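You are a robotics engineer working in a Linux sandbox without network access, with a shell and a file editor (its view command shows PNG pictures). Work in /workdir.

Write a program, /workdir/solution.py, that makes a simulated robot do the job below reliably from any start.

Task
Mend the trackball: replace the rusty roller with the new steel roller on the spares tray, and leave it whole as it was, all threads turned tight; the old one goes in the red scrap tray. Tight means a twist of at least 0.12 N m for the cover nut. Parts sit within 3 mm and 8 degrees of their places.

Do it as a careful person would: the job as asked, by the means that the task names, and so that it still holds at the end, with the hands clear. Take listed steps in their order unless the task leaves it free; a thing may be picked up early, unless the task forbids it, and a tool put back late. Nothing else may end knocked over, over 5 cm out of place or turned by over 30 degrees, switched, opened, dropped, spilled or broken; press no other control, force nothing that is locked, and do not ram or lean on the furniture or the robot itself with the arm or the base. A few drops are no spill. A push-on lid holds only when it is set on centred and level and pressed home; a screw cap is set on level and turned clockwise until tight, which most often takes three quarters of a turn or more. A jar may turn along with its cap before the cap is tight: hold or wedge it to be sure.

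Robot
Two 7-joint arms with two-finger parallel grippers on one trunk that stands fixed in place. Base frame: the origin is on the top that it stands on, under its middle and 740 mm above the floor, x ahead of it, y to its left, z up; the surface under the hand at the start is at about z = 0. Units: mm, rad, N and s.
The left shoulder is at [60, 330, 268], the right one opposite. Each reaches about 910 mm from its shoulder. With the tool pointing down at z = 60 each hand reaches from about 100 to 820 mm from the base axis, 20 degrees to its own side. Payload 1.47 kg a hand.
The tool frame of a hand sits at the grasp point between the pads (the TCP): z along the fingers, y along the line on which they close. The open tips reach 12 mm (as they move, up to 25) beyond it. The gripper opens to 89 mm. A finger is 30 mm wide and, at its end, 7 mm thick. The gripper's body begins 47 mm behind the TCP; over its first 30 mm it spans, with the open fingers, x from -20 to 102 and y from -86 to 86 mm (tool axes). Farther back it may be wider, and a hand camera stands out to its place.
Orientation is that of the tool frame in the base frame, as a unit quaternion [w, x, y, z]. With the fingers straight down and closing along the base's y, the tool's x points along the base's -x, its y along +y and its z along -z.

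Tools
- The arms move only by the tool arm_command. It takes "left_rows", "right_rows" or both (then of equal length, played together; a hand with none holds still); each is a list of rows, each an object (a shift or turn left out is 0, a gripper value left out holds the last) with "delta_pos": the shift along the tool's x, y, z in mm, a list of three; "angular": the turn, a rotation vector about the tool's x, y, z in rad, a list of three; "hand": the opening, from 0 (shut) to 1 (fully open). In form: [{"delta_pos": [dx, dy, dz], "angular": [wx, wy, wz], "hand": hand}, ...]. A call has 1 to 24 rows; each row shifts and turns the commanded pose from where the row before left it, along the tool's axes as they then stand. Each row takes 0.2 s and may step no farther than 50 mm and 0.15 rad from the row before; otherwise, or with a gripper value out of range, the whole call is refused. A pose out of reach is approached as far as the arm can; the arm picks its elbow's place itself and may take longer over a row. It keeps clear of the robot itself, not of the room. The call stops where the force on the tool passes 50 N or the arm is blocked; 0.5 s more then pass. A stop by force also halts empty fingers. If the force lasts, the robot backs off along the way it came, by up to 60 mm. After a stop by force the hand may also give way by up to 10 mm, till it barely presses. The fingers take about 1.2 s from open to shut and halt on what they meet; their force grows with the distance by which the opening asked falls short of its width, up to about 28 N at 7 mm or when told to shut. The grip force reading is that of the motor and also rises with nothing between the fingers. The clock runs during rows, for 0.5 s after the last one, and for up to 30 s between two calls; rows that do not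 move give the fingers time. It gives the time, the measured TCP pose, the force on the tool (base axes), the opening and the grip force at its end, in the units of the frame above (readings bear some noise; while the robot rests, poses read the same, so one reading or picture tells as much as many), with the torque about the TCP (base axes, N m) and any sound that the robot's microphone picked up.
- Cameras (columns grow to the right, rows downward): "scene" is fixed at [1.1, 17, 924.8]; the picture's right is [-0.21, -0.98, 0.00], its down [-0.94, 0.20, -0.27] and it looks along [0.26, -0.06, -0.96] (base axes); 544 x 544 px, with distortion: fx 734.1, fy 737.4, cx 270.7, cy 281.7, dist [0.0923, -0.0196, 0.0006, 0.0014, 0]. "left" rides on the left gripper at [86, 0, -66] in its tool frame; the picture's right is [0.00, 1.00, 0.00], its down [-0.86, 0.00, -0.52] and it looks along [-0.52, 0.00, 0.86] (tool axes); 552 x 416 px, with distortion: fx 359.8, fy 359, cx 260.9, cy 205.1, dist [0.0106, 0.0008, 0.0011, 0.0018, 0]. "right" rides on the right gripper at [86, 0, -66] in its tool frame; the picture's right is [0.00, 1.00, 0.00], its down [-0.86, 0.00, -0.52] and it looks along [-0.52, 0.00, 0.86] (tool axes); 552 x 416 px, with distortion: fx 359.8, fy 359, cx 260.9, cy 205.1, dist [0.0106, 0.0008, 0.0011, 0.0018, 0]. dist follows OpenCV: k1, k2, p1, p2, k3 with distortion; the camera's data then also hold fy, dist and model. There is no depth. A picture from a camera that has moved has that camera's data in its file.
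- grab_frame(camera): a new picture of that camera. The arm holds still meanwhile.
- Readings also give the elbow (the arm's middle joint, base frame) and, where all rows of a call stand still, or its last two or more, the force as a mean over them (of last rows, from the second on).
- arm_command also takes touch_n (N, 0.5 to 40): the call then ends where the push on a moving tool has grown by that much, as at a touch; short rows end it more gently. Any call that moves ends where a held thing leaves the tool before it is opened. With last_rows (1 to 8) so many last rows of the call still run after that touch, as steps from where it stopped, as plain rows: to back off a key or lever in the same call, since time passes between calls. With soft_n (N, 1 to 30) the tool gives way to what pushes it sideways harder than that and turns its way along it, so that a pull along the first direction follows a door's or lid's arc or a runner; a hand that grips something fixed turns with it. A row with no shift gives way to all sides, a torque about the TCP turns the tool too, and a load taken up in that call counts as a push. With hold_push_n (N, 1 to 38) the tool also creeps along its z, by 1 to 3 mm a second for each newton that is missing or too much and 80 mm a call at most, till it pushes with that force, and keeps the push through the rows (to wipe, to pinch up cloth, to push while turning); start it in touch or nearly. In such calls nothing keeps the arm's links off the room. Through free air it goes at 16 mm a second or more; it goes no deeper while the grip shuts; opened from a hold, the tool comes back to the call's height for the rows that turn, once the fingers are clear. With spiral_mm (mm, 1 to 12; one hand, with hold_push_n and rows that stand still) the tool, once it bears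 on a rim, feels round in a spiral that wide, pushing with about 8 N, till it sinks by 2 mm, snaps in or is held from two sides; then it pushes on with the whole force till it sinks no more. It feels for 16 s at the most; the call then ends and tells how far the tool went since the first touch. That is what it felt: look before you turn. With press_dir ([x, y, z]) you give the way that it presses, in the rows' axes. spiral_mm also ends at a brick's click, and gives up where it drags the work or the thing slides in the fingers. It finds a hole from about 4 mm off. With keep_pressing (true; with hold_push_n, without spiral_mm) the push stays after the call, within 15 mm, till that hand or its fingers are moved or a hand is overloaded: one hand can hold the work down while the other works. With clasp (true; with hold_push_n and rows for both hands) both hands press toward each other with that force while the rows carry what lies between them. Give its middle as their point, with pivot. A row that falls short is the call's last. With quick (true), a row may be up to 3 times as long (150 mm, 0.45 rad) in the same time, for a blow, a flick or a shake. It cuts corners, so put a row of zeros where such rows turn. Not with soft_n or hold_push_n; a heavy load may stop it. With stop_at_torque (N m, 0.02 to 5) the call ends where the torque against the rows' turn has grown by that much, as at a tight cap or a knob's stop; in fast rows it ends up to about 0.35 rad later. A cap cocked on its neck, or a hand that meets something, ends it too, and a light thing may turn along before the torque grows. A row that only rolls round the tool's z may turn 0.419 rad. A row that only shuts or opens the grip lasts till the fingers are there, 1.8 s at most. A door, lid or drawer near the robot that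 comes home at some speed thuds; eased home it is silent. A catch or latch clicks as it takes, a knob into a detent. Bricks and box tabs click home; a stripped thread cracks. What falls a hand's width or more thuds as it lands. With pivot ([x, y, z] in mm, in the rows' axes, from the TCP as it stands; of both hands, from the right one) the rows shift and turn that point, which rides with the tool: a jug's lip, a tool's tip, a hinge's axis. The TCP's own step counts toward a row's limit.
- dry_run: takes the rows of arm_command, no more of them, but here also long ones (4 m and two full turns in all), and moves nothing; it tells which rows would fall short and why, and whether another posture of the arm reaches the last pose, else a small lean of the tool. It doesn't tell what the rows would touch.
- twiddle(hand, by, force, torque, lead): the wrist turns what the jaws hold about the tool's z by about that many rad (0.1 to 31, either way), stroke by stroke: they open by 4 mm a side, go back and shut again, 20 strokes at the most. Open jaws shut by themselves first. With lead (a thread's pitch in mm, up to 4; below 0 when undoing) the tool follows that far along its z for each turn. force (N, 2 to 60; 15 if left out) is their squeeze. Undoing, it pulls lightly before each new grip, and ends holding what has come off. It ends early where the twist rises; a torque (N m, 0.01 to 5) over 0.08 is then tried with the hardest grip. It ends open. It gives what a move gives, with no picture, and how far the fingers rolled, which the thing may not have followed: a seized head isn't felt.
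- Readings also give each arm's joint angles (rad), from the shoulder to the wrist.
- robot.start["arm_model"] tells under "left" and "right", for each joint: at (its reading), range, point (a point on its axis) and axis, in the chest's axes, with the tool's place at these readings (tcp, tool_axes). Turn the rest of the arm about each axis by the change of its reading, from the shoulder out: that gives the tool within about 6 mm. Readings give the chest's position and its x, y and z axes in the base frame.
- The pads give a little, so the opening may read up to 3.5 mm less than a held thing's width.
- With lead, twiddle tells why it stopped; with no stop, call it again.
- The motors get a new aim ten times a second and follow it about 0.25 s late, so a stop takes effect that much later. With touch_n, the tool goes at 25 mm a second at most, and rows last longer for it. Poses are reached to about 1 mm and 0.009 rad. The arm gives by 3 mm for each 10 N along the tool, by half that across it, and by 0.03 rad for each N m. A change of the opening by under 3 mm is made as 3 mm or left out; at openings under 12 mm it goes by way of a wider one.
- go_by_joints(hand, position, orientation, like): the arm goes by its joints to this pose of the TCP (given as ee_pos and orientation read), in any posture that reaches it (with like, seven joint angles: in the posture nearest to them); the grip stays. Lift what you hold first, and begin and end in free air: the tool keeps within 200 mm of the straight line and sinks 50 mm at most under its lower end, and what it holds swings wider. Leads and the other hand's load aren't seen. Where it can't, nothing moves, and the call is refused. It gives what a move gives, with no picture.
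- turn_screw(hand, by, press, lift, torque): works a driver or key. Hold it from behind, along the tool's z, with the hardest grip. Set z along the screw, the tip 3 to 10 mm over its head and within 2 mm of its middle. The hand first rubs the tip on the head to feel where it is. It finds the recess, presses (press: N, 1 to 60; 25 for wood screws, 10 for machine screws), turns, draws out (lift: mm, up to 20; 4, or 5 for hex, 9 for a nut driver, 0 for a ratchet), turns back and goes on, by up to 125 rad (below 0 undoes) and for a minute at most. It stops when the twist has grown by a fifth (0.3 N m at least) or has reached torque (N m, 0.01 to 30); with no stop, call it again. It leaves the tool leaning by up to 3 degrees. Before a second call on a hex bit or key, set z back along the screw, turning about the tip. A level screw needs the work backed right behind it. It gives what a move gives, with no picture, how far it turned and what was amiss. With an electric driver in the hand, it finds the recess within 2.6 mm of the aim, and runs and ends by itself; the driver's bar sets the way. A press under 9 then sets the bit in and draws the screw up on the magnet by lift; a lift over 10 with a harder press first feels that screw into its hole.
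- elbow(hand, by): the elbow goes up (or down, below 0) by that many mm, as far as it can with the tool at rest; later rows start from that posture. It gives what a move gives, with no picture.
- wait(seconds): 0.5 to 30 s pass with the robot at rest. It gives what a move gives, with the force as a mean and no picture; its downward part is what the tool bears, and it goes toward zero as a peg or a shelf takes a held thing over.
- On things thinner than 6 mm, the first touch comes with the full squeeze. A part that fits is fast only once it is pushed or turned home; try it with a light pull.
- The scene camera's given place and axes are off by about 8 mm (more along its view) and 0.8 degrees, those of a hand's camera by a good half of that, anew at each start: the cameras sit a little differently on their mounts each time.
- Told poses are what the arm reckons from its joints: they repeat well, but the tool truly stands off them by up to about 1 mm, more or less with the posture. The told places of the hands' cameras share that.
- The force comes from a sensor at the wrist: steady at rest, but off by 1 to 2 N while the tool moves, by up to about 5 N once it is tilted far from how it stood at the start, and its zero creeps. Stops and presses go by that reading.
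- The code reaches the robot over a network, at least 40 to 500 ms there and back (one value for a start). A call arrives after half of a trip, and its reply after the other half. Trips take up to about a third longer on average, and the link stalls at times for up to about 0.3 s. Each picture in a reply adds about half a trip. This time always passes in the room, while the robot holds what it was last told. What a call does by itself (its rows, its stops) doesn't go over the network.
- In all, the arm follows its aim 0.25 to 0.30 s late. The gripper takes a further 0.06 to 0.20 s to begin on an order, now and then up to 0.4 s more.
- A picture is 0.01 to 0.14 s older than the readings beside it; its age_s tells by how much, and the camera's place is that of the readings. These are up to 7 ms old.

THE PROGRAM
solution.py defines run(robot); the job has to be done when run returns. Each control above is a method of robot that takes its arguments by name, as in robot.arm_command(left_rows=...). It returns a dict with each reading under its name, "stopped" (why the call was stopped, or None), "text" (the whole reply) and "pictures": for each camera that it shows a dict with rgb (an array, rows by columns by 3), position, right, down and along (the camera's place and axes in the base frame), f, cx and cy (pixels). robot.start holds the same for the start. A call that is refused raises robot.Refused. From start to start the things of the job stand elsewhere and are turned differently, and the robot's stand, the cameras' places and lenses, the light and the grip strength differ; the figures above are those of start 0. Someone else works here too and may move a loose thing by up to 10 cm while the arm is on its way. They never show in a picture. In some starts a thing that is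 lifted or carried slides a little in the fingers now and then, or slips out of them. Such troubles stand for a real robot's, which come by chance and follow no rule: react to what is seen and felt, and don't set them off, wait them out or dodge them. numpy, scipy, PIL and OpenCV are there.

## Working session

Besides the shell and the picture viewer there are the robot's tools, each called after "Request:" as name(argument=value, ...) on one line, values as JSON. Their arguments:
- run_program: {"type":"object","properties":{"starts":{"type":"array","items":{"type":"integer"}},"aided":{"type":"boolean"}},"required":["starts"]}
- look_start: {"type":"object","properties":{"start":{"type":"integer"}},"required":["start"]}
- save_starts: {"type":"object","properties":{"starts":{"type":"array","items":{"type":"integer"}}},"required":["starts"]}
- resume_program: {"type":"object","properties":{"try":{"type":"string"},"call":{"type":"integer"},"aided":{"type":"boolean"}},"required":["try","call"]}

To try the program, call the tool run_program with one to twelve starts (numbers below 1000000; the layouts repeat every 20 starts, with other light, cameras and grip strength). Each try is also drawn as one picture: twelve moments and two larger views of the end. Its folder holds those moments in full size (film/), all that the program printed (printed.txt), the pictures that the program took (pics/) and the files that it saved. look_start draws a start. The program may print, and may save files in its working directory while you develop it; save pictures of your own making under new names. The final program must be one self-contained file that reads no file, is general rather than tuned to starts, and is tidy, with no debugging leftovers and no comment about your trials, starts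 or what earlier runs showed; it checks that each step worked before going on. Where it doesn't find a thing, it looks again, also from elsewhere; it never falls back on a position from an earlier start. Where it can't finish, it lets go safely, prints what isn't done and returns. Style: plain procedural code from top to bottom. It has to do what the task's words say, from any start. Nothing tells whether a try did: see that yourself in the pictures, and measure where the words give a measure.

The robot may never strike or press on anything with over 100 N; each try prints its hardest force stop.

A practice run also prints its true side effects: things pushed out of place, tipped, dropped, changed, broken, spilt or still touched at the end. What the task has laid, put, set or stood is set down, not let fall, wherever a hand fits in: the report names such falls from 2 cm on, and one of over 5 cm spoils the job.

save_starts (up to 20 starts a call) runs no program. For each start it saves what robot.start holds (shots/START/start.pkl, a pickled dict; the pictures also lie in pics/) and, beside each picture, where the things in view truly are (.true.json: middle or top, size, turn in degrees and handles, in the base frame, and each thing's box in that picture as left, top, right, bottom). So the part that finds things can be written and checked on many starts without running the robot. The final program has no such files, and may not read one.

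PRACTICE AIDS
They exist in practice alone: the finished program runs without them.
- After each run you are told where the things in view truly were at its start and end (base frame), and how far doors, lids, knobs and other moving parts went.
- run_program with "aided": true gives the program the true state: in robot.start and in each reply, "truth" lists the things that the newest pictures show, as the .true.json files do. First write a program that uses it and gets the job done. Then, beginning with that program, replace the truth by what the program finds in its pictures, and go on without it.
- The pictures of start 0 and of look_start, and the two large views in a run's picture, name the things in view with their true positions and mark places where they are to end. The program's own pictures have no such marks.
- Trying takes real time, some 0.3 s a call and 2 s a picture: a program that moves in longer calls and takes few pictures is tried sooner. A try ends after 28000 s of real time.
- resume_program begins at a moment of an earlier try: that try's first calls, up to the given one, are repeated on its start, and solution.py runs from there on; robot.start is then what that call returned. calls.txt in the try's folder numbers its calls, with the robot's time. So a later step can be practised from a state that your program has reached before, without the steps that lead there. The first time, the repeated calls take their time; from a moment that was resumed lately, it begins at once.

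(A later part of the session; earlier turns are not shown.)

```bash
cd /workdir && cat src/f_find.py src/g_handle.py
```

```text
# ---------------------------------------------------------------- finding

def chart(views):
    """Chart the bare mat and the leaflet's lower edge, each spot from its steepest view."""
    steepest, mat = np.zeros((2, *CHART.shape[:2]), np.float32)
    for view in views:
        places, ray = pixels(view, in_camera(view, CHART)), camera(view)[:3] - CHART
        steep = (sample(view.clear, places) > 0.99) * ray[..., 2] / np.linalg.norm(ray, axis=-1)
        mat = np.where(steep > steepest, likeness(sample(view.rgb, places), GREEN), mat)
        steepest = np.maximum(steep, steepest)
    x, y = CHART[..., 0], CHART[..., 1]
    layers = np.float32(np.dstack([mat, (steepest > 0) * (1 - mat)]))
    lines = []
    for slant in np.arange(-0.25, 0.25, 0.01):
        sheared = sample(layers, np.dstack([y - y.min(), x + slant * y]) / CELL)
        border = (sheared[:-3, :, 0] * sheared[3:, :, 1]).sum(1) * (x[:-3, 0] > 250)
        row = border[:-8].argmax()
        middle = y[0, np.convolve(sheared[row + 8, :, 1], np.ones(420 // CELL), 'same').argmax()]
        lines.append((border[row], x[row + 1, 0], slant, middle))
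    job.mat, job.leaflet = np.uint8(mat > 0.4), max(lines)[1:]


def survey(sweep=SWEEPS[0]):
    jaws(89)
    views = []
    for stand in sweep:
        travel([pose(stand), pose(stand[:3], bearing(pose(stand)), -20)])
        views.append(look())
    if sweep is SWEEPS[0]:
        chart(views)
    return views


def viewpoint(target, heading, pitch, away):
    """The hand pose that has a target in the upper middle of the picture, so many mm away."""
    return compose(pose(target[:3], heading, pitch), pose(0.47 * away - 86, 0, 0.883 * away - 66))


def close_views(thing, where, sides=(50, -50)):
    jaws(89)
    target, near = raised(where, thing.top), 170 if thing.half[0] < 40 else 230
    views = []
    for side in sides:
        travel(viewpoint(target, bearing(target) + side * share, pitch, away)
               for away in (near, near + 50, near + 120) for pitch in (0, -15, 15, 30)
               for share in (1, 0.7, 1.3, 0.4))
        views.append(look())
    return views


def rivals(thing):
    """The poses of the other things that look like this one."""
    if thing is NEW and job.seat is not None:
        return [compose(CASE.pose, seat) for seat in job.good_seats]
    return [other.pose for other in THINGS
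            if other is not thing and other.name == thing.name and other.sure]


def odds(thing, poses):
    """A thing is less likely to lie on another one than on the mat."""
    return np.where(skyline(poses[..., :3], thing) > 0, 0.75, 1)


def leeway(thing, shift, deep=False):
    """A spread for settling a thing; where depth can be told, also in height and tilt."""
    turn = np.degrees(shift / thing.half[0]) if thing.period else 0
    return [shift, shift, 4 * deep, turn, 2 * turn * deep, 2 * turn * (deep and thing is COVER)]


def search(thing, views, centre, radius, heights):
    """Likely poses of a thing within a radius of a centre, with their matches, the best first."""
    step = np.clip(thing.half.min() / 3, 4, 8)
    span = step * np.arange(-(radius // step), radius // step + 1)
    spots = grid(centre[0] + span, centre[1] + span, heights)
    places = pixels(views[0], in_camera(views[0], spots + [0, 0, thing.top]))
    spots = spots[(headroom(spots * [1, 1, 0]) > 0) & (np.abs(places / (276, 208) - 1) < 1.1).all(1)]
    for rival in rivals(thing):
        spots = spots[distance(spots, rival) > 10]
    yaws = centre[3] + np.arange(0, max(thing.period, 1), np.degrees(step / thing.half[0]))
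    poses = spread_out(spots, yaws)
    for shape, keep in ((thing.shape[::5], 3000), (thing.shape, 1000)):
        if len(poses):
            worth = [match(shape, views, poses[i:i + 3000], step / 2) for i in range(0, len(poses), 3000)]
            poses = poses[np.argsort(-np.concatenate(worth) * odds(thing, poses))[:keep]]
    spread = leeway(thing, step / 1.5, len(views) > 1 and thing.handle is not None)
    found = []
    while len(poses) and len(found) < 6:
        found.append(settle(thing.shape, views, poses[0], spread))
        poses = poses[np.linalg.norm(poses[:, :3] - poses[0, :3], axis=1) > 12]
    found = [f for f in found if all(distance(f[0], rival) > 8 for rival in rivals(thing))]
    return sorted(found, key=lambda f: -f[1])


def sight(thing, view):
    """Tell whether a thing shows about where it was, and note exactly where."""
    where, worth = settle(thing.shape, [view], thing.pose, leeway(thing, 2))
    if worth > thing.least:
        note(thing, where)
    return worth > thing.least


def examine(thing, guess):
    """Look at a place from two sides; tell whether the thing is there, and note how it lies."""
    heights = thing.rest + np.arange(0, 1 if thing.handle is None else 46, 5)
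    found = search(thing, close_views(thing, guess), guess, 25, heights)
    if not found or found[0][1] < thing.least:
        return False
    where = found[0][0]
    if thing.period == 180 and thing.pose is not None and abs(wrap(where[3] - thing.pose[3])) > 90:
        where = compose(where, pose(0, 0, 0, 180))
    note(thing, where)
    return True


def guesses(thing, views):
    """The most likely places of a thing in some views of the table."""
    heights = [thing.rest + (34 if thing is COVER and CASE.on is COVER else 0)]
    found = [f for view in views for f in search(thing, [view], pose(MIDDLE), 450, heights)]
    places = []
    for where, worth in sorted(found, key=lambda f: -f[1] * odds(thing, f[0])):
        if worth > 0.6 * thing.least and all(distance(where, p) > 20 for p in places):
            places.append(where)
    return places[:4]


def find(thing):
    """Look for a thing where it was last seen, and then all over the table."""
    if thing.pose is not None and examine(thing, thing.pose):
        return
    for sweep in SWEEPS:
        if any(examine(thing, guess) for guess in guesses(thing, survey(sweep))):
            return
    raise Trouble(f'the {thing.name} is nowhere to be seen')


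def calibrate(views, start):
    """Fit the camera's mount and the closed cover's pose to the cover's dots in many views."""
    sightings = []
    for view in views:
        rough = settle(COVER.shape, [view], start, [8, 8, 6, 4, 1, 1])[0]
        where, worth = settle(COVER.shape, [view], rough, [1, 1, 1, 0.5, 0.5, 0.5])
        dots = pixels(view, in_camera(view, placed(where, DOTS)))
        clear = sample(view.clear, dots[None])[0] > 0.99
        if worth > 0.55 and clear.sum() >= 3:
            sightings.append((view, DOTS[clear], dots[clear]))
    told = job.mount

    def misfit(x):
        job.mount = x[:6]
        dots = [pixels(view, in_camera(view, placed(pose(x[6:]), points))) - seen
                for view, points, seen in sightings]
        return np.hstack([d.ravel() for d in dots] + [x[8], (x[:6] - told) * np.repeat([0.03, 0.3], 3)])

    fit = least_squares(misfit, np.hstack([told, start[:4]]), loss='soft_l1', f_scale=0.5)
    good = len(sightings) >= 4 and np.abs(fit.fun).max() < 3
    job.mount = fit.x[:6] if good else told
    return pose(fit.x[6:8], 0, fit.x[9]) if good else None


# ---------------------------------------------------------------- handling

def approach(thing, plan, opening=None):
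    """Hover over one of the goals that plan() gives, until a look bears out where the thing is."""
    for _ in range(3):
        if not thing.sure:
            if job.held:
                raise Trouble(f'the {thing.name} is not where it was')
            find(thing)
        if opening:
            jaws(opening)
        before, goal = thing.pose, travel(plan())
        view = look()
        if job.held:
            refit(view)
        thing.sure = sight(thing, view)
        if thing.sure and distance(before, thing.pose) < 5:
            return min(plan(), key=lambda other: np.abs(wrap(other - goal)).sum())
    raise Trouble(f'the {thing.name} cannot be made out from above')


def sink(goal, beyond=0.0, push=5.0):
    """Go down to a goal, or till something is touched; return the height that is left."""
    near = raised(goal, min(15, max(0, hand()[2] - goal[2])))
    if not move(near, 6, touch_n=6):
        move(near)
        move(raised(goal, -beyond), 1 if job.held else 3, touch_n=push)
    if job.held and gap() < job.held.widths[0]:
        raise Trouble(f'the {job.held.name} slipped out')
    return hand()[2] - goal[2]


def grips(thing):
    """Hand poses that grip a thing: upright and by its middle where possible, else leaning."""
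    turns = {COVER.name: (90, -90), NEW.name: (0, 180), OLD.name: (0, 180)}.get(thing.name, range(0, 360, 30))
    handles = [(0, turn) for turn in turns]
    odd = handles
    if thing.name in (OLD.name, NEW.name):
        high = -19 * np.copysign(1, thing.pose[4])
        odd = [(high, 0), (high, 180), (-high, 0), (-high, 180), (0, 90), (0, -90)]
        handles = odd if abs(thing.pose[4]) > 8 or thing.misses % 3 == 2 else handles + odd
    goals = []
    for pitch in (0, -15, -25, 15, -35, 25, -45, 35):
        for along, turn in odd if pitch else handles:
            middle = placed(thing.pose, np.array([[along, 0, thing.handle]]))[0]
            goals.append(compose(pose(middle, thing.pose[3] + turn, pitch), pose(-10 * np.sign(pitch), 0, 21)))
    return goals


def lengthwise(thing, goal):
    """Whether the jaws would close on a roller's ends."""
    return thing.name in (OLD.name, NEW.name) and abs(wrap(goal[3] - thing.pose[3], 180)) > 45


def easiest(thing, goals):
    """Grips in the order to try: clear of other things and of the arm's limits first."""
    def cost(goal):
        points = placed(goal, hand_points())
        cluttered = (on_chart(job.mat, points[None])[0] < 0.5) & (distance(points, thing.pose) > 40)
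        crowded = (points[:, 2] < 1.1 * np.maximum(skyline(points, thing), 16 * cluttered)).any()
        wound = abs(wrap(goal[3] - bearing(goal)))
        offset = distance(goal, thing.pose) > 3 or lengthwise(thing, goal)
        strained = wrist_room(goal) < 12 or wound > 145
        return crowded, round(abs(goal[4])) + 12 * strained, offset, wound > 120
    return sorted(goals, key=cost)


def grip(thing):
    """Find a thing and shut the jaws on it."""
    goal = approach(thing, lambda: easiest(thing, grips(thing)), thing.opening)
    extra = 33 * lengthwise(thing, goal)
    if extra:
        jaws(thing.opening + extra)
    if sink(goal) < 3.5:
        jaws(0)
        if thing.widths[0] < gap() - extra < thing.widths[1]:
            return
    thing.sure, thing.misses = False, thing.misses + 1
    raise Trouble(f'the grip on the {thing.name} missed')


def take(thing):
    grip(thing)
    job.held, job.grasp = thing, compose(invert(hand()), thing.pose)
    if not thing.period:
        job.grasp = pose(job.grasp[:3])
    if distance(job.grasp, np.zeros(2)) < 30 and abs(hand()[4]) < 5:
        job.grasp[1] = 0
    for other in THINGS:
        if thing in (other, other.on):
            other.on = None


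def refit(view):
    """Note how the load sits in the hand, for it may have slid."""
    thing = job.held
    spread = {COVER.name: [0.3, 2, 1, 0.5, 0.3, 3], BALL.name: [2, 0.3, 0.5],
              NUTS[0].name: [1.5, 0.3, 0.5]}.get(thing.name, [2, 0.3, 0.5, 0.5, 3])
    where, worth = settle(thing.shape, [view], compose(hand(), job.grasp), spread, masked=False)
    if worth > 0.6 * thing.least:
        job.grasp = compose(invert(hand()), where)


def let_go():
    """Open the jaws a little and rise clear."""
    if job.now['right_finger_force'] > 4:
        jaws(max(gap() + 7, 23) if gap() < 25 else gap() + 14)
    if job.held:
        job.held.pose, job.held = compose(hand(), job.grasp), None
    move(hovering(hand()), 15)


def holding(targets):
    """The hand poses that bring the load to these poses."""
    return [compose(target, invert(job.grasp)) for target in targets]


def on_chart(layer, points):
    return sample(np.float32(layer), (points[..., 1::-1] - CHART[0, 0, 1::-1]) / CELL)


def free_spots(thing, near):
    """Poses on the bare mat for a thing: those with room around them and near a pose first."""
    bare = job.mat * (skyline(CHART, margin=2) == 0) * (headroom(CHART) > 6)
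    if thing in NUTS and CASE.on is COVER:
        for kept in free_spots(COVER, COVER.pose)[:1]:
            bare *= (np.abs((CHART - kept[:3]) @ axes(kept))[..., :2] > COVER.half + 4).any(-1)
    room = CELL * cv2.distanceTransform(np.uint8(np.pad(bare, 1)), cv2.DIST_L2, 5)[1:-1, 1:-1]
    least = 7 if thing is COVER else 18
    spots = CHART[::5, ::5][room[::5, ::5] > thing.half[1] + least]
    spots = spots[(distance(spots, SHOULDER) > 240) & (distance(spots, SHOULDER) < 700)]
    turns = np.arange(-90, 91, 15 if thing is COVER else 45)
    poses = spread_out(spots + [0, 0, thing.rest], near[3] + turns)
    if not len(poses):
        return poses
    spare = on_chart(room, placed(poses, thing.underside)).min(1) - least
    cost = (distance(poses, near) + 0.7 * np.abs(poses[:, 3] - near[3]) + 8 * np.maximum(0, 12 - spare)
            + 2 * np.maximum(0, 220 - distance(poses, np.zeros(2))))
    return poses[spare > 0][np.argsort(cost[spare > 0])]


def put_aside():
    """Set the load down on the bare mat."""
    thing = job.held
    for _ in range(4):
        goal = travel(holding(free_spots(thing, compose(hand(), job.grasp))[:600]))
        if sink(goal, 6, 2) < 5:
            let_go()
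            thing.pose = pose(thing.pose[:2], thing.rest, thing.pose[3])
            return
        blocked = compose(goal, job.grasp)
        job.mat[distance(CHART, blocked) < thing.half[1] + 10] = 0
    raise Trouble(f'there is no room to put the {thing.name} down')


def take_square(thing):
    """Take a thing upright and by its middle, if need be by way of a better spot on the mat."""
    for _ in range(3):
        take(thing)
        if (distance(job.grasp, np.zeros(2)) < 5 and np.abs(job.grasp[4:]).max() < 8
                and abs(hand()[4]) < 5 and not lengthwise(thing, hand())):
            return
        put_aside()
    raise Trouble(f'the {thing.name} cannot be gripped squarely')


def seat(goal, slack):
    """Lower the load till it rests at most slack above a goal, feeling about if it is held up."""
    for shift in ((0, 0), (0, 0), (1.2, 0), (-1.2, 0), (0, 1.2), (0, -1.2), (2.4, 0), (-2.4, 0)):
        left = sink(compose(goal, pose(shift)), 4, 2)
        if left < slack:
            return
        if left > 16:
            break
        move(raised(hand(), 3))
    raise Trouble(f'the {job.held.name} does not go into its place')


def lies_at(thing, where, shift, tilt=6):
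    return (thing.sure and np.linalg.norm(thing.pose[:3] - where[:3]) < shift
            and (not thing.period or np.abs([wrap(thing.pose[3] - where[3], 180), *thing.pose[4:]]).max() < tilt))


def bring(thing, base, places, slack, done):
    """Move a thing to one of some places on another thing, and see that it lies there."""
    if not base.sure:
        find(base)
    if not thing.sure:
        find(thing)
    if not done():
        take_square(thing)
        goal = approach(base, lambda: holding(compose(base.pose, place) for place in places))
        seat(goal, slack)
        let_go()
        thing.pose = compose(goal, job.grasp)
        thing.sure = examine(thing, thing.pose)
        if not done():
            base.sure = False
            raise Trouble(f'the {thing.name} does not lie as it should')
    thing.on = base
```

```bash
cd /workdir && cat src/h_task.py; cat dev/trace.py; cat build.sh
```

```text
# ---------------------------------------------------------------- the nuts

def twist(degrees, per_row, **options):
    """Turn the hand anticlockwise about its axis, following the thread; tell whether it stopped."""
    count = int(np.ceil(abs(degrees) / per_row))
    row = dict(angular=[0, 0, -np.radians(degrees) / count],
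               delta_pos=[0, 0, -THREAD_PITCH * degrees / 360 / count])
    return play([row] * count, **options)


def stroke_at(stud):
    """The first heading and the length of the longest anticlockwise stroke over a stud."""
    headings = bearing(stud) + np.arange(-145, 146, 5)
    free = headings[fits(grid(*stud[:2], 66, headings, 0, 0)) & fits(grid(*stud[:2], 105, headings, 0, 0))]
    run = max(np.split(free, np.flatnonzero(np.diff(free) > 6) + 1), key=len)
    stroke = min(270, (len(run) - 1) // 9 * 45)
    return (run.mean() - stroke / 2, stroke) if stroke > 0 else (0, 0)


def over_stud(nut, end):
    """The hand pose on a nut at the start (0) or the end (1) of an anticlockwise stroke."""
    stud = compose(CASE.pose, nut.stud)
    first, stroke = stroke_at(stud)
    if stroke < 90:
        raise Trouble('there is no room to turn the nut')
    return pose(stud[:2], stud[2] + nut.handle + 21 + THREAD_PITCH * nut.undone / 360, first + end * stroke)


def pinch(nut, goal):
    """Shut the jaws on a nut that is on its stud."""
    if sink(goal) < 3.5:
        jaws(0)
        if nut.widths[0] < gap() < nut.widths[1]:
            return
    nut.sure = COVER.sure = False
    raise Trouble('the grip on the nut missed')


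def threaded():
    """Pull lightly at the nut in the hand and tell whether its thread holds it."""
    here = hand()
    held = move(raised(here, 6), 1, touch_n=3) and gap() > NUTS[0].widths[0]
    if held:
        move(here)
    return held


def on_stud(nut):
    """Tell whether a nut is on its stud, after a new look if that is in doubt."""
    if not nut.sure:
        find(nut)
    stud = compose(CASE.pose, nut.stud)
    return distance(nut.pose, stud) < 3 and nut.pose[2] < stud[2] + 8


def take_nut_off(nut):
    make_room()
    if not on_stud(nut):
        if skyline(nut.pose[:3], nut) > 0:
            take(nut)
            put_aside()
        return
    goal = approach(COVER, lambda: [over_stud(nut, 0)], nut.opening)
    stroke = stroke_at(goal)[1]
    for _ in range(10 * 360 // stroke):
        pinch(nut, goal)
        twist(stroke, 23)
        if not threaded():
            job.held, job.grasp, nut.on = nut, pose(0, 0, -nut.handle - 21), None
            put_aside()
            return
        nut.undone += stroke
        goal = raised(goal, THREAD_PITCH * stroke / 360)
        jaws(27)
        twist(-stroke, 23)
    raise Trouble('the nut does not come off')


def start_nut(nut):
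    """Set a nut on its stud and give it its first turn."""
    take_square(nut)
    approach(COVER, lambda: [over_stud(nut, 1)])
    stud = compose(CASE.pose, nut.stud)
    goal = pose(stud[:3], hand()[3])
    goal[:3] += [0, 0, 5.6] - axes(goal) @ job.grasp[:3]
    seat(goal, 2.5)
    play([{}] * 4, hold_push_n=3)
    turned = min(180, stroke_at(stud)[1])
    twist(-turned, 15, hold_push_n=3, pivot=(FLIP * job.grasp[:3]).tolist())
    if not threaded():
        raise Trouble('the nut did not catch its thread')
    nut.undone = min(nut.undone, 5 * 360) - turned
    let_go()
    nut.pose, nut.on = raised(stud, 5), CASE


def torque():
    return job.now['right_wrist_torque'][2]


def firm_up():
    """Turn the gripped nut on in small steps; return the twist that it was seen to hold."""
    idle, held = job.idle_torque, [0, 0]
    for _ in range(20):
        twist(-3.5, 4)
        play([{}] * 2)
        held.append(torque() - idle)
        if sorted(held)[-2] > 1.6 * TIGHT:
            break
    return sorted(held)[-2]


def put_nut_on(nut):
    make_room()
    if not on_stud(nut):
        start_nut(nut)
    goal = approach(COVER, lambda: [over_stud(nut, 1)], nut.opening)
    stroke = stroke_at(goal)[1]
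    snug = False
    for _ in range(12 * 360 // stroke):
        job.idle_torque = torque()
        pinch(nut, goal)
        before = hand()[3]
        if snug and firm_up() > 1.1 * TIGHT:
            let_go()
            nut.pose = compose(CASE.pose, nut.stud)
            return
        if snug:
            snug = False
        elif nut.undone > stroke + 90:
            twist(-stroke, 23)
        else:
            snug = twist(-stroke, 7, stop_at_torque=TIGHT)
        turned = before - hand()[3]
        goal = raised(goal, -THREAD_PITCH * min(turned, nut.undone) / 360)
        nut.undone = max(0, nut.undone - turned)
        jaws(27)
        twist(turned, 23)
    raise Trouble('the nut does not get tight')


# ---------------------------------------------------------------- the job

def get_bearings():
    """Find the closed trackball, set the camera's mount right by it, and find the rest."""
    CASE.on = COVER
    for sweep in SWEEPS:
        views = survey(sweep)
        for guess in guesses(COVER, views)[:2]:
            where = calibrate(views + close_views(COVER, guess, (110, 35, -35, -110)), guess)
            if where is None:
                continue
            for part, place in ((CASE, pose(0)), (COVER, pose(0)), (BALL, BALL_SEAT), *zip(NUTS, STUDS)):
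                part.pose, part.sure, part.on = compose(where, place), True, CASE
            CASE.on, COVER.on = COVER, None
            if sweep is SWEEPS[0]:
                chart(views)
            for other in (TRAY, NEW):
                if not any(examine(other, guess) for guess in guesses(other, views)):
                    find(other)
            return
    raise Trouble('the trackball is nowhere to be seen')


def slide(shift):
    """Slide the covered trackball over the mat by its collar."""
    grip(COVER)
    before = hand()
    move(before + pose(shift), 4, touch_n=15)
    moved = pose(hand()[:2] - before[:2])
    note(COVER, COVER.pose + moved)
    job.slid = job.slid + moved[:2]
    let_go()
    if not examine(COVER, COVER.pose):
        COVER.sure = False


def make_room():
    """Slide the trackball out by the least that lets the hand turn freely over both nuts."""
    if not COVER.sure:
        find(COVER)
    jaws(NUTS[0].opening)
    own = np.abs((CHART - CASE.pose[:3]) @ axes(CASE.pose))[..., :2] < CASE.half + 22
    bare = (job.mat | own.all(-1)) * (headroom(CHART) > 10)
    shifts = grid(np.arange(-150, 151, 6), np.arange(-150, 151, 6))
    for shift in shifts[np.argsort(np.hypot(*shifts.T))]:
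        studs = [compose(CASE.pose + pose(shift), stud) for stud in STUDS]
        spare = 12 if shift.any() else 4
        if all(wrist_room(pose(stud[:2], 66)) > spare and stroke_at(stud)[1] >= 135 for stud in studs):
            if not shift.any():
                return
            swept = placed(np.linspace(CASE.pose, CASE.pose + pose(shift), 8), CASE.underside)
            if on_chart(bare, swept).min() > 0.5:
                return slide(shift)
    raise Trouble('the nuts cannot be brought within reach')


def slide_back():
    if np.hypot(*job.slid) > 4:
        slide(-job.slid)


def take_cover_off():
    survey()
    if not COVER.sure:
        find(COVER)
    if CASE.on is COVER or COVER.pose[2] > COVER.rest + 4:
        take(COVER)
        put_aside()
        COVER.sure = examine(COVER, COVER.pose)
    views = close_views(CASE, CASE.pose)
    fitted = [(*settle(open_case(side), views, CASE.pose, leeway(CASE, 2)), side) for side in (1, -1)]
    where, worth, job.side = max(fitted, key=lambda f: f[1])
    CASE.shape, CASE.sure = open_case(job.side), False
    if worth < CASE.least:
        find(CASE)
        raise Trouble('the open case is not where it was')
    note(CASE, where)


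def take_ball_out():
    places = [pose(0, 0, 70, yaw) for yaw in range(0, 360, 45)]
    bring(BALL, COVER, places, 4, lambda: lies_at(BALL, compose(COVER.pose, places[0]), 8))


def find_rusty_roller():
    if not CASE.sure:
        find(CASE)
    views = close_views(CASE, raised(CASE.pose, -20))
    CASE.sure = sight(CASE, views[0])
    seats = [compose(pose(0, 0, 0, 90 - 90 * job.side), place) for place in SEATS]
    rust = [settle(OLD.shape, views, compose(CASE.pose, place), leeway(OLD, 1)) for place in seats]
    worst = int(np.argmax([worth for _, worth in rust]))
    if not CASE.sure or rust[worst][1] < OLD.least:
        raise Trouble('no rusty roller is to be seen in the case')
    job.seat, job.good_seats = seats.pop(worst), seats
    OLD.pose, OLD.sure, OLD.on = rust[worst][0], True, CASE


def scrap_old_roller():
    def scrapped():
        within = np.abs(compose(invert(TRAY.pose), OLD.pose)[:3])
        return OLD.sure and (within < [*TRAY.half - 8, 18]).all()

    places = [pose(x, 0, 12.4, yaw) for x in (0, 15, -15) for yaw in range(0, 360, 30)]
    bring(OLD, TRAY, places, 5, scrapped)


def fit_new_roller():
    places = [compose(job.seat, pose(0, 0, 0, yaw)) for yaw in (0, 180)]
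    bring(NEW, CASE, places, 10.5, lambda: lies_at(NEW, compose(CASE.pose, job.seat), 3))


def put_ball_in():
    places = [BALL_SEAT + pose(0, 0, 0, yaw) for yaw in range(0, 360, 45)]
    bring(BALL, CASE, places, 4, lambda: lies_at(BALL, compose(CASE.pose, BALL_SEAT), 3))


def put_cover_on():
    if not COVER.sure:
        find(COVER)
    if not lies_at(COVER, CASE.pose, 2.5, 1.5):
        if COVER.pose[2] > COVER.rest + 4:
            take(COVER)
            put_aside()
        find(CASE)
        take_square(COVER)
        travel(holding([CASE.pose]))
        refit(look())
        seat(holding([CASE.pose])[0], 2.5)
        let_go()
        COVER.sure = examine(COVER, CASE.pose)
        if not lies_at(COVER, CASE.pose, 2.5, 1.5):
            raise Trouble('the cover does not lie as it should')
    CASE.on = COVER


def empty_hand():
    """Set down what is still held, note what is lost, and rise clear."""
    if job.held and gap() > job.held.widths[0]:
        put_aside()
    elif job.held:
        job.held.pose = pose(hand()[:2], job.held.rest, job.held.pose[3])
        job.held.sure, job.held = False, None
    let_go()


def attempt(step, *arguments):
    for _ in range(TRIES):
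        try:
            empty_hand()
            step(*arguments)
            return True
        except (Trouble, job.robot.Refused) as trouble:
            print(f'{step.__name__}: {trouble}')
    return False


def run(robot):
    job.robot, job.now = robot, robot.start
    job.mount = job.held = job.seat = None
    job.leaflet, job.slid = (340, 0, -70), np.zeros(2)
    for thing in THINGS:
        thing.pose, thing.on, thing.sure, thing.misses = None, None, False, 0
    for nut, stud in zip(NUTS, STUDS):
        nut.stud, nut.undone = stud, 0
    plan = [(park_arms,), (get_bearings,), *((take_nut_off, nut) for nut in NUTS), (take_cover_off,),
            (take_ball_out,), (find_rusty_roller,), (scrap_old_roller,), (fit_new_roller,),
            (put_ball_in,), (put_cover_on,), *((put_nut_on, nut) for nut in NUTS), (slide_back,)]
    while plan and attempt(*plan[0]):
        plan.pop(0)
    if not attempt(empty_hand):
        let_go()
    move(raised(hand(), 30))
    if plan:
        print('Not done:', ', '.join(step[0].__name__.replace('_', ' ') for step in plan))
    else:
        print('The trackball is mended.')


# ================================================================ development trace
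import pickle, time, traceback
np.set_printoptions(precision=1, suppress=True, linewidth=220)
META = []; DEPTH = [0]; TRUTH = [None]
TNAME = {'case': 'trackball case', 'cover': 'trackball cover', 'nut': 'cover nut'}
TZ = {'case': 22, 'cover': 46, 'scrap tray': 12}
def log(*a):
    with open('log.txt', 'a') as f: print('%6.1f' % job.now['time_s'], '  ' * DEPTH[0], *a, file=f)
def terr(thing, where=None):
    where = thing.pose if where is None else where
    T = [t for t in TRUTH[0] or [] if t['name'] == TNAME.get(thing.name, thing.name) and 'centre' in t]
    if not T or where is None: return ''
    c = placed(where, np.array([[0, 0, TZ.get(thing.name, 0)]]))[0]
    t = min(T, key=lambda t: np.linalg.norm(c - t['centre']))
    return 'ERR %s yaw %.1f tilt %s' % (c - t['centre'], wrap(where[3] - t['yaw'], 180) if thing.period else 0, t.get('tilt'))
class Spy:
    def __init__(self, robot): self.r = robot; self.n = 0; self.start = robot.start; self.Refused = robot.Refused
    def __getattr__(self, name):
        f = getattr(self.r, name)
        def call(**kw):
            r = f(**kw); self.n += 1
            if name == 'grab_frame':
                TRUTH[0] = r.get('truth')
                META.append(dict(call=self.n, hand=hand(), gap=gap(), truth=TRUTH[0], mount=job.mount, pic={k: v for k, v in r['pictures']['right'].items() if k != 'rgb'}))
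                cv2.imwrite('v%03d.png' % (len(META) - 1), r['pictures']['right']['rgb'][..., ::-1])
            elif name == 'dry_run':
                if 'short' in r['text']: log('dry:', r['text'][:330].replace('\n', ' '))
            else:
                job.now = r
                heard = [l for l in r['text'].split('\n') if 'sound' in l or 'heard' in l or 'thud' in l]
                if (r['stopped'] and not any(k in kw for k in ('touch_n', 'stop_at_torque'))) or heard or 'short' in r['text'] or (r['stopped'] and 'grew' not in r['stopped'] and 'changed by as much' not in r['stopped']):
                    log('CALL', self.n, r['stopped'], heard, 'short' in r['text'], hand(), r['right_wrist_force'], gap())
            return r
        return call
def short(x):
    if isinstance(x, SimpleNamespace): return getattr(x, 'name', 'view')
    if isinstance(x, np.ndarray): return str(x) if x.size < 8 else 'array'
    if isinstance(x, (float, np.floating)): return '%.2f' % x
    if isinstance(x, (int, bool, np.bool_, str)) or x is None: return str(x)
    return '.'
def traced(name, enter=False, after=None):
    f = globals()[name]
    def g(*a, **k):
        if enter: log('>', name, *map(short, a), '(call %d)' % job.robot.n); DEPTH[0] += 1
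        try: r = f(*a, **k)
        except Trouble as e:
            if enter: log('!!', name, e)
            raise
        finally:
            if enter: DEPTH[0] -= 1
        if after: log(name, *after(r, *a))
        return r
    g.__name__ = name; globals()[name] = g
WORTH = []
_settle = settle
def settle(*a, **k):
    r = _settle(*a, **k); WORTH.append(r); return r
for n in 'get_bearings take_nut_off take_cover_off take_ball_out find_rusty_roller scrap_old_roller fit_new_roller put_ball_in put_cover_on put_nut_on slide_back slide start_nut find put_aside'.split(): traced(n, True)
traced('sight', after=lambda r, t, v: (t.name, 'v%d' % (len(META) - 1), r, '%.2f' % WORTH[-1][1], WORTH[-1][0], terr(t, WORTH[-1][0])))
traced('examine', after=lambda r, t, g: (t.name, 'v%d' % (len(META) - 1), r, g[:3], '->', t.pose, terr(t), BEST[0]))
BEST = [None]
_search = search
def search(*a):
    r = _search(*a); BEST[0] = ' '.join('%.2f' % w for p, w in r[:3]); return r
traced('refit', after=lambda r, v: (job.held.name, 'v%d' % (len(META) - 1), '%.2f' % WORTH[-1][1], job.grasp, terr(job.held, compose(hand(), job.grasp))))
traced('sink', after=lambda r, g, *a: ('left %.1f' % r, 'xy', hand()[:2] - g[:2], g, job.now['right_wrist_force']))
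traced('take', after=lambda r, t: (t.name, 'gap', gap(), 'force', job.now['right_finger_force'], job.grasp))
traced('threaded', after=lambda r: (r, gap(), hand()[:3]))
traced('firm_up', after=lambda r: ('%.3f' % r, job.now['right_finger_force']))
traced('calibrate', after=lambda r, *a: (r, terr(COVER, r), job.mount))
traced('chart', after=lambda r, *a: (np.array(job.leaflet) * [1, 100, 1],))
_twist = twist
def twist(d, p, **k):
    r = _twist(d, p, **k)
    if k: log('twist', round(d), r, hand(), job.now['right_wrist_force'], job.now['right_wrist_torque'], [round(n.undone) for n in NUTS])
    return r
_run = run
def run(robot):
    job.now = robot.start; t0 = time.process_time()
    try: _run(Spy(robot))
    except Exception as e:
        log(traceback.format_exc()); print('CRASH', repr(e))
    log('END cpu %.0f' % (time.process_time() - t0), 'calls', job.robot.n, 'pics', len(META))
    pickle.dump(META, open('meta.pkl', 'wb'))
#!/bin/bash
cd /workdir; cat src/[a-h]_*.py > solution.py
[ "$1" = final ] || cat dev/trace.py >> solution.py
python -c "import solution" && wc -l solution.py
```

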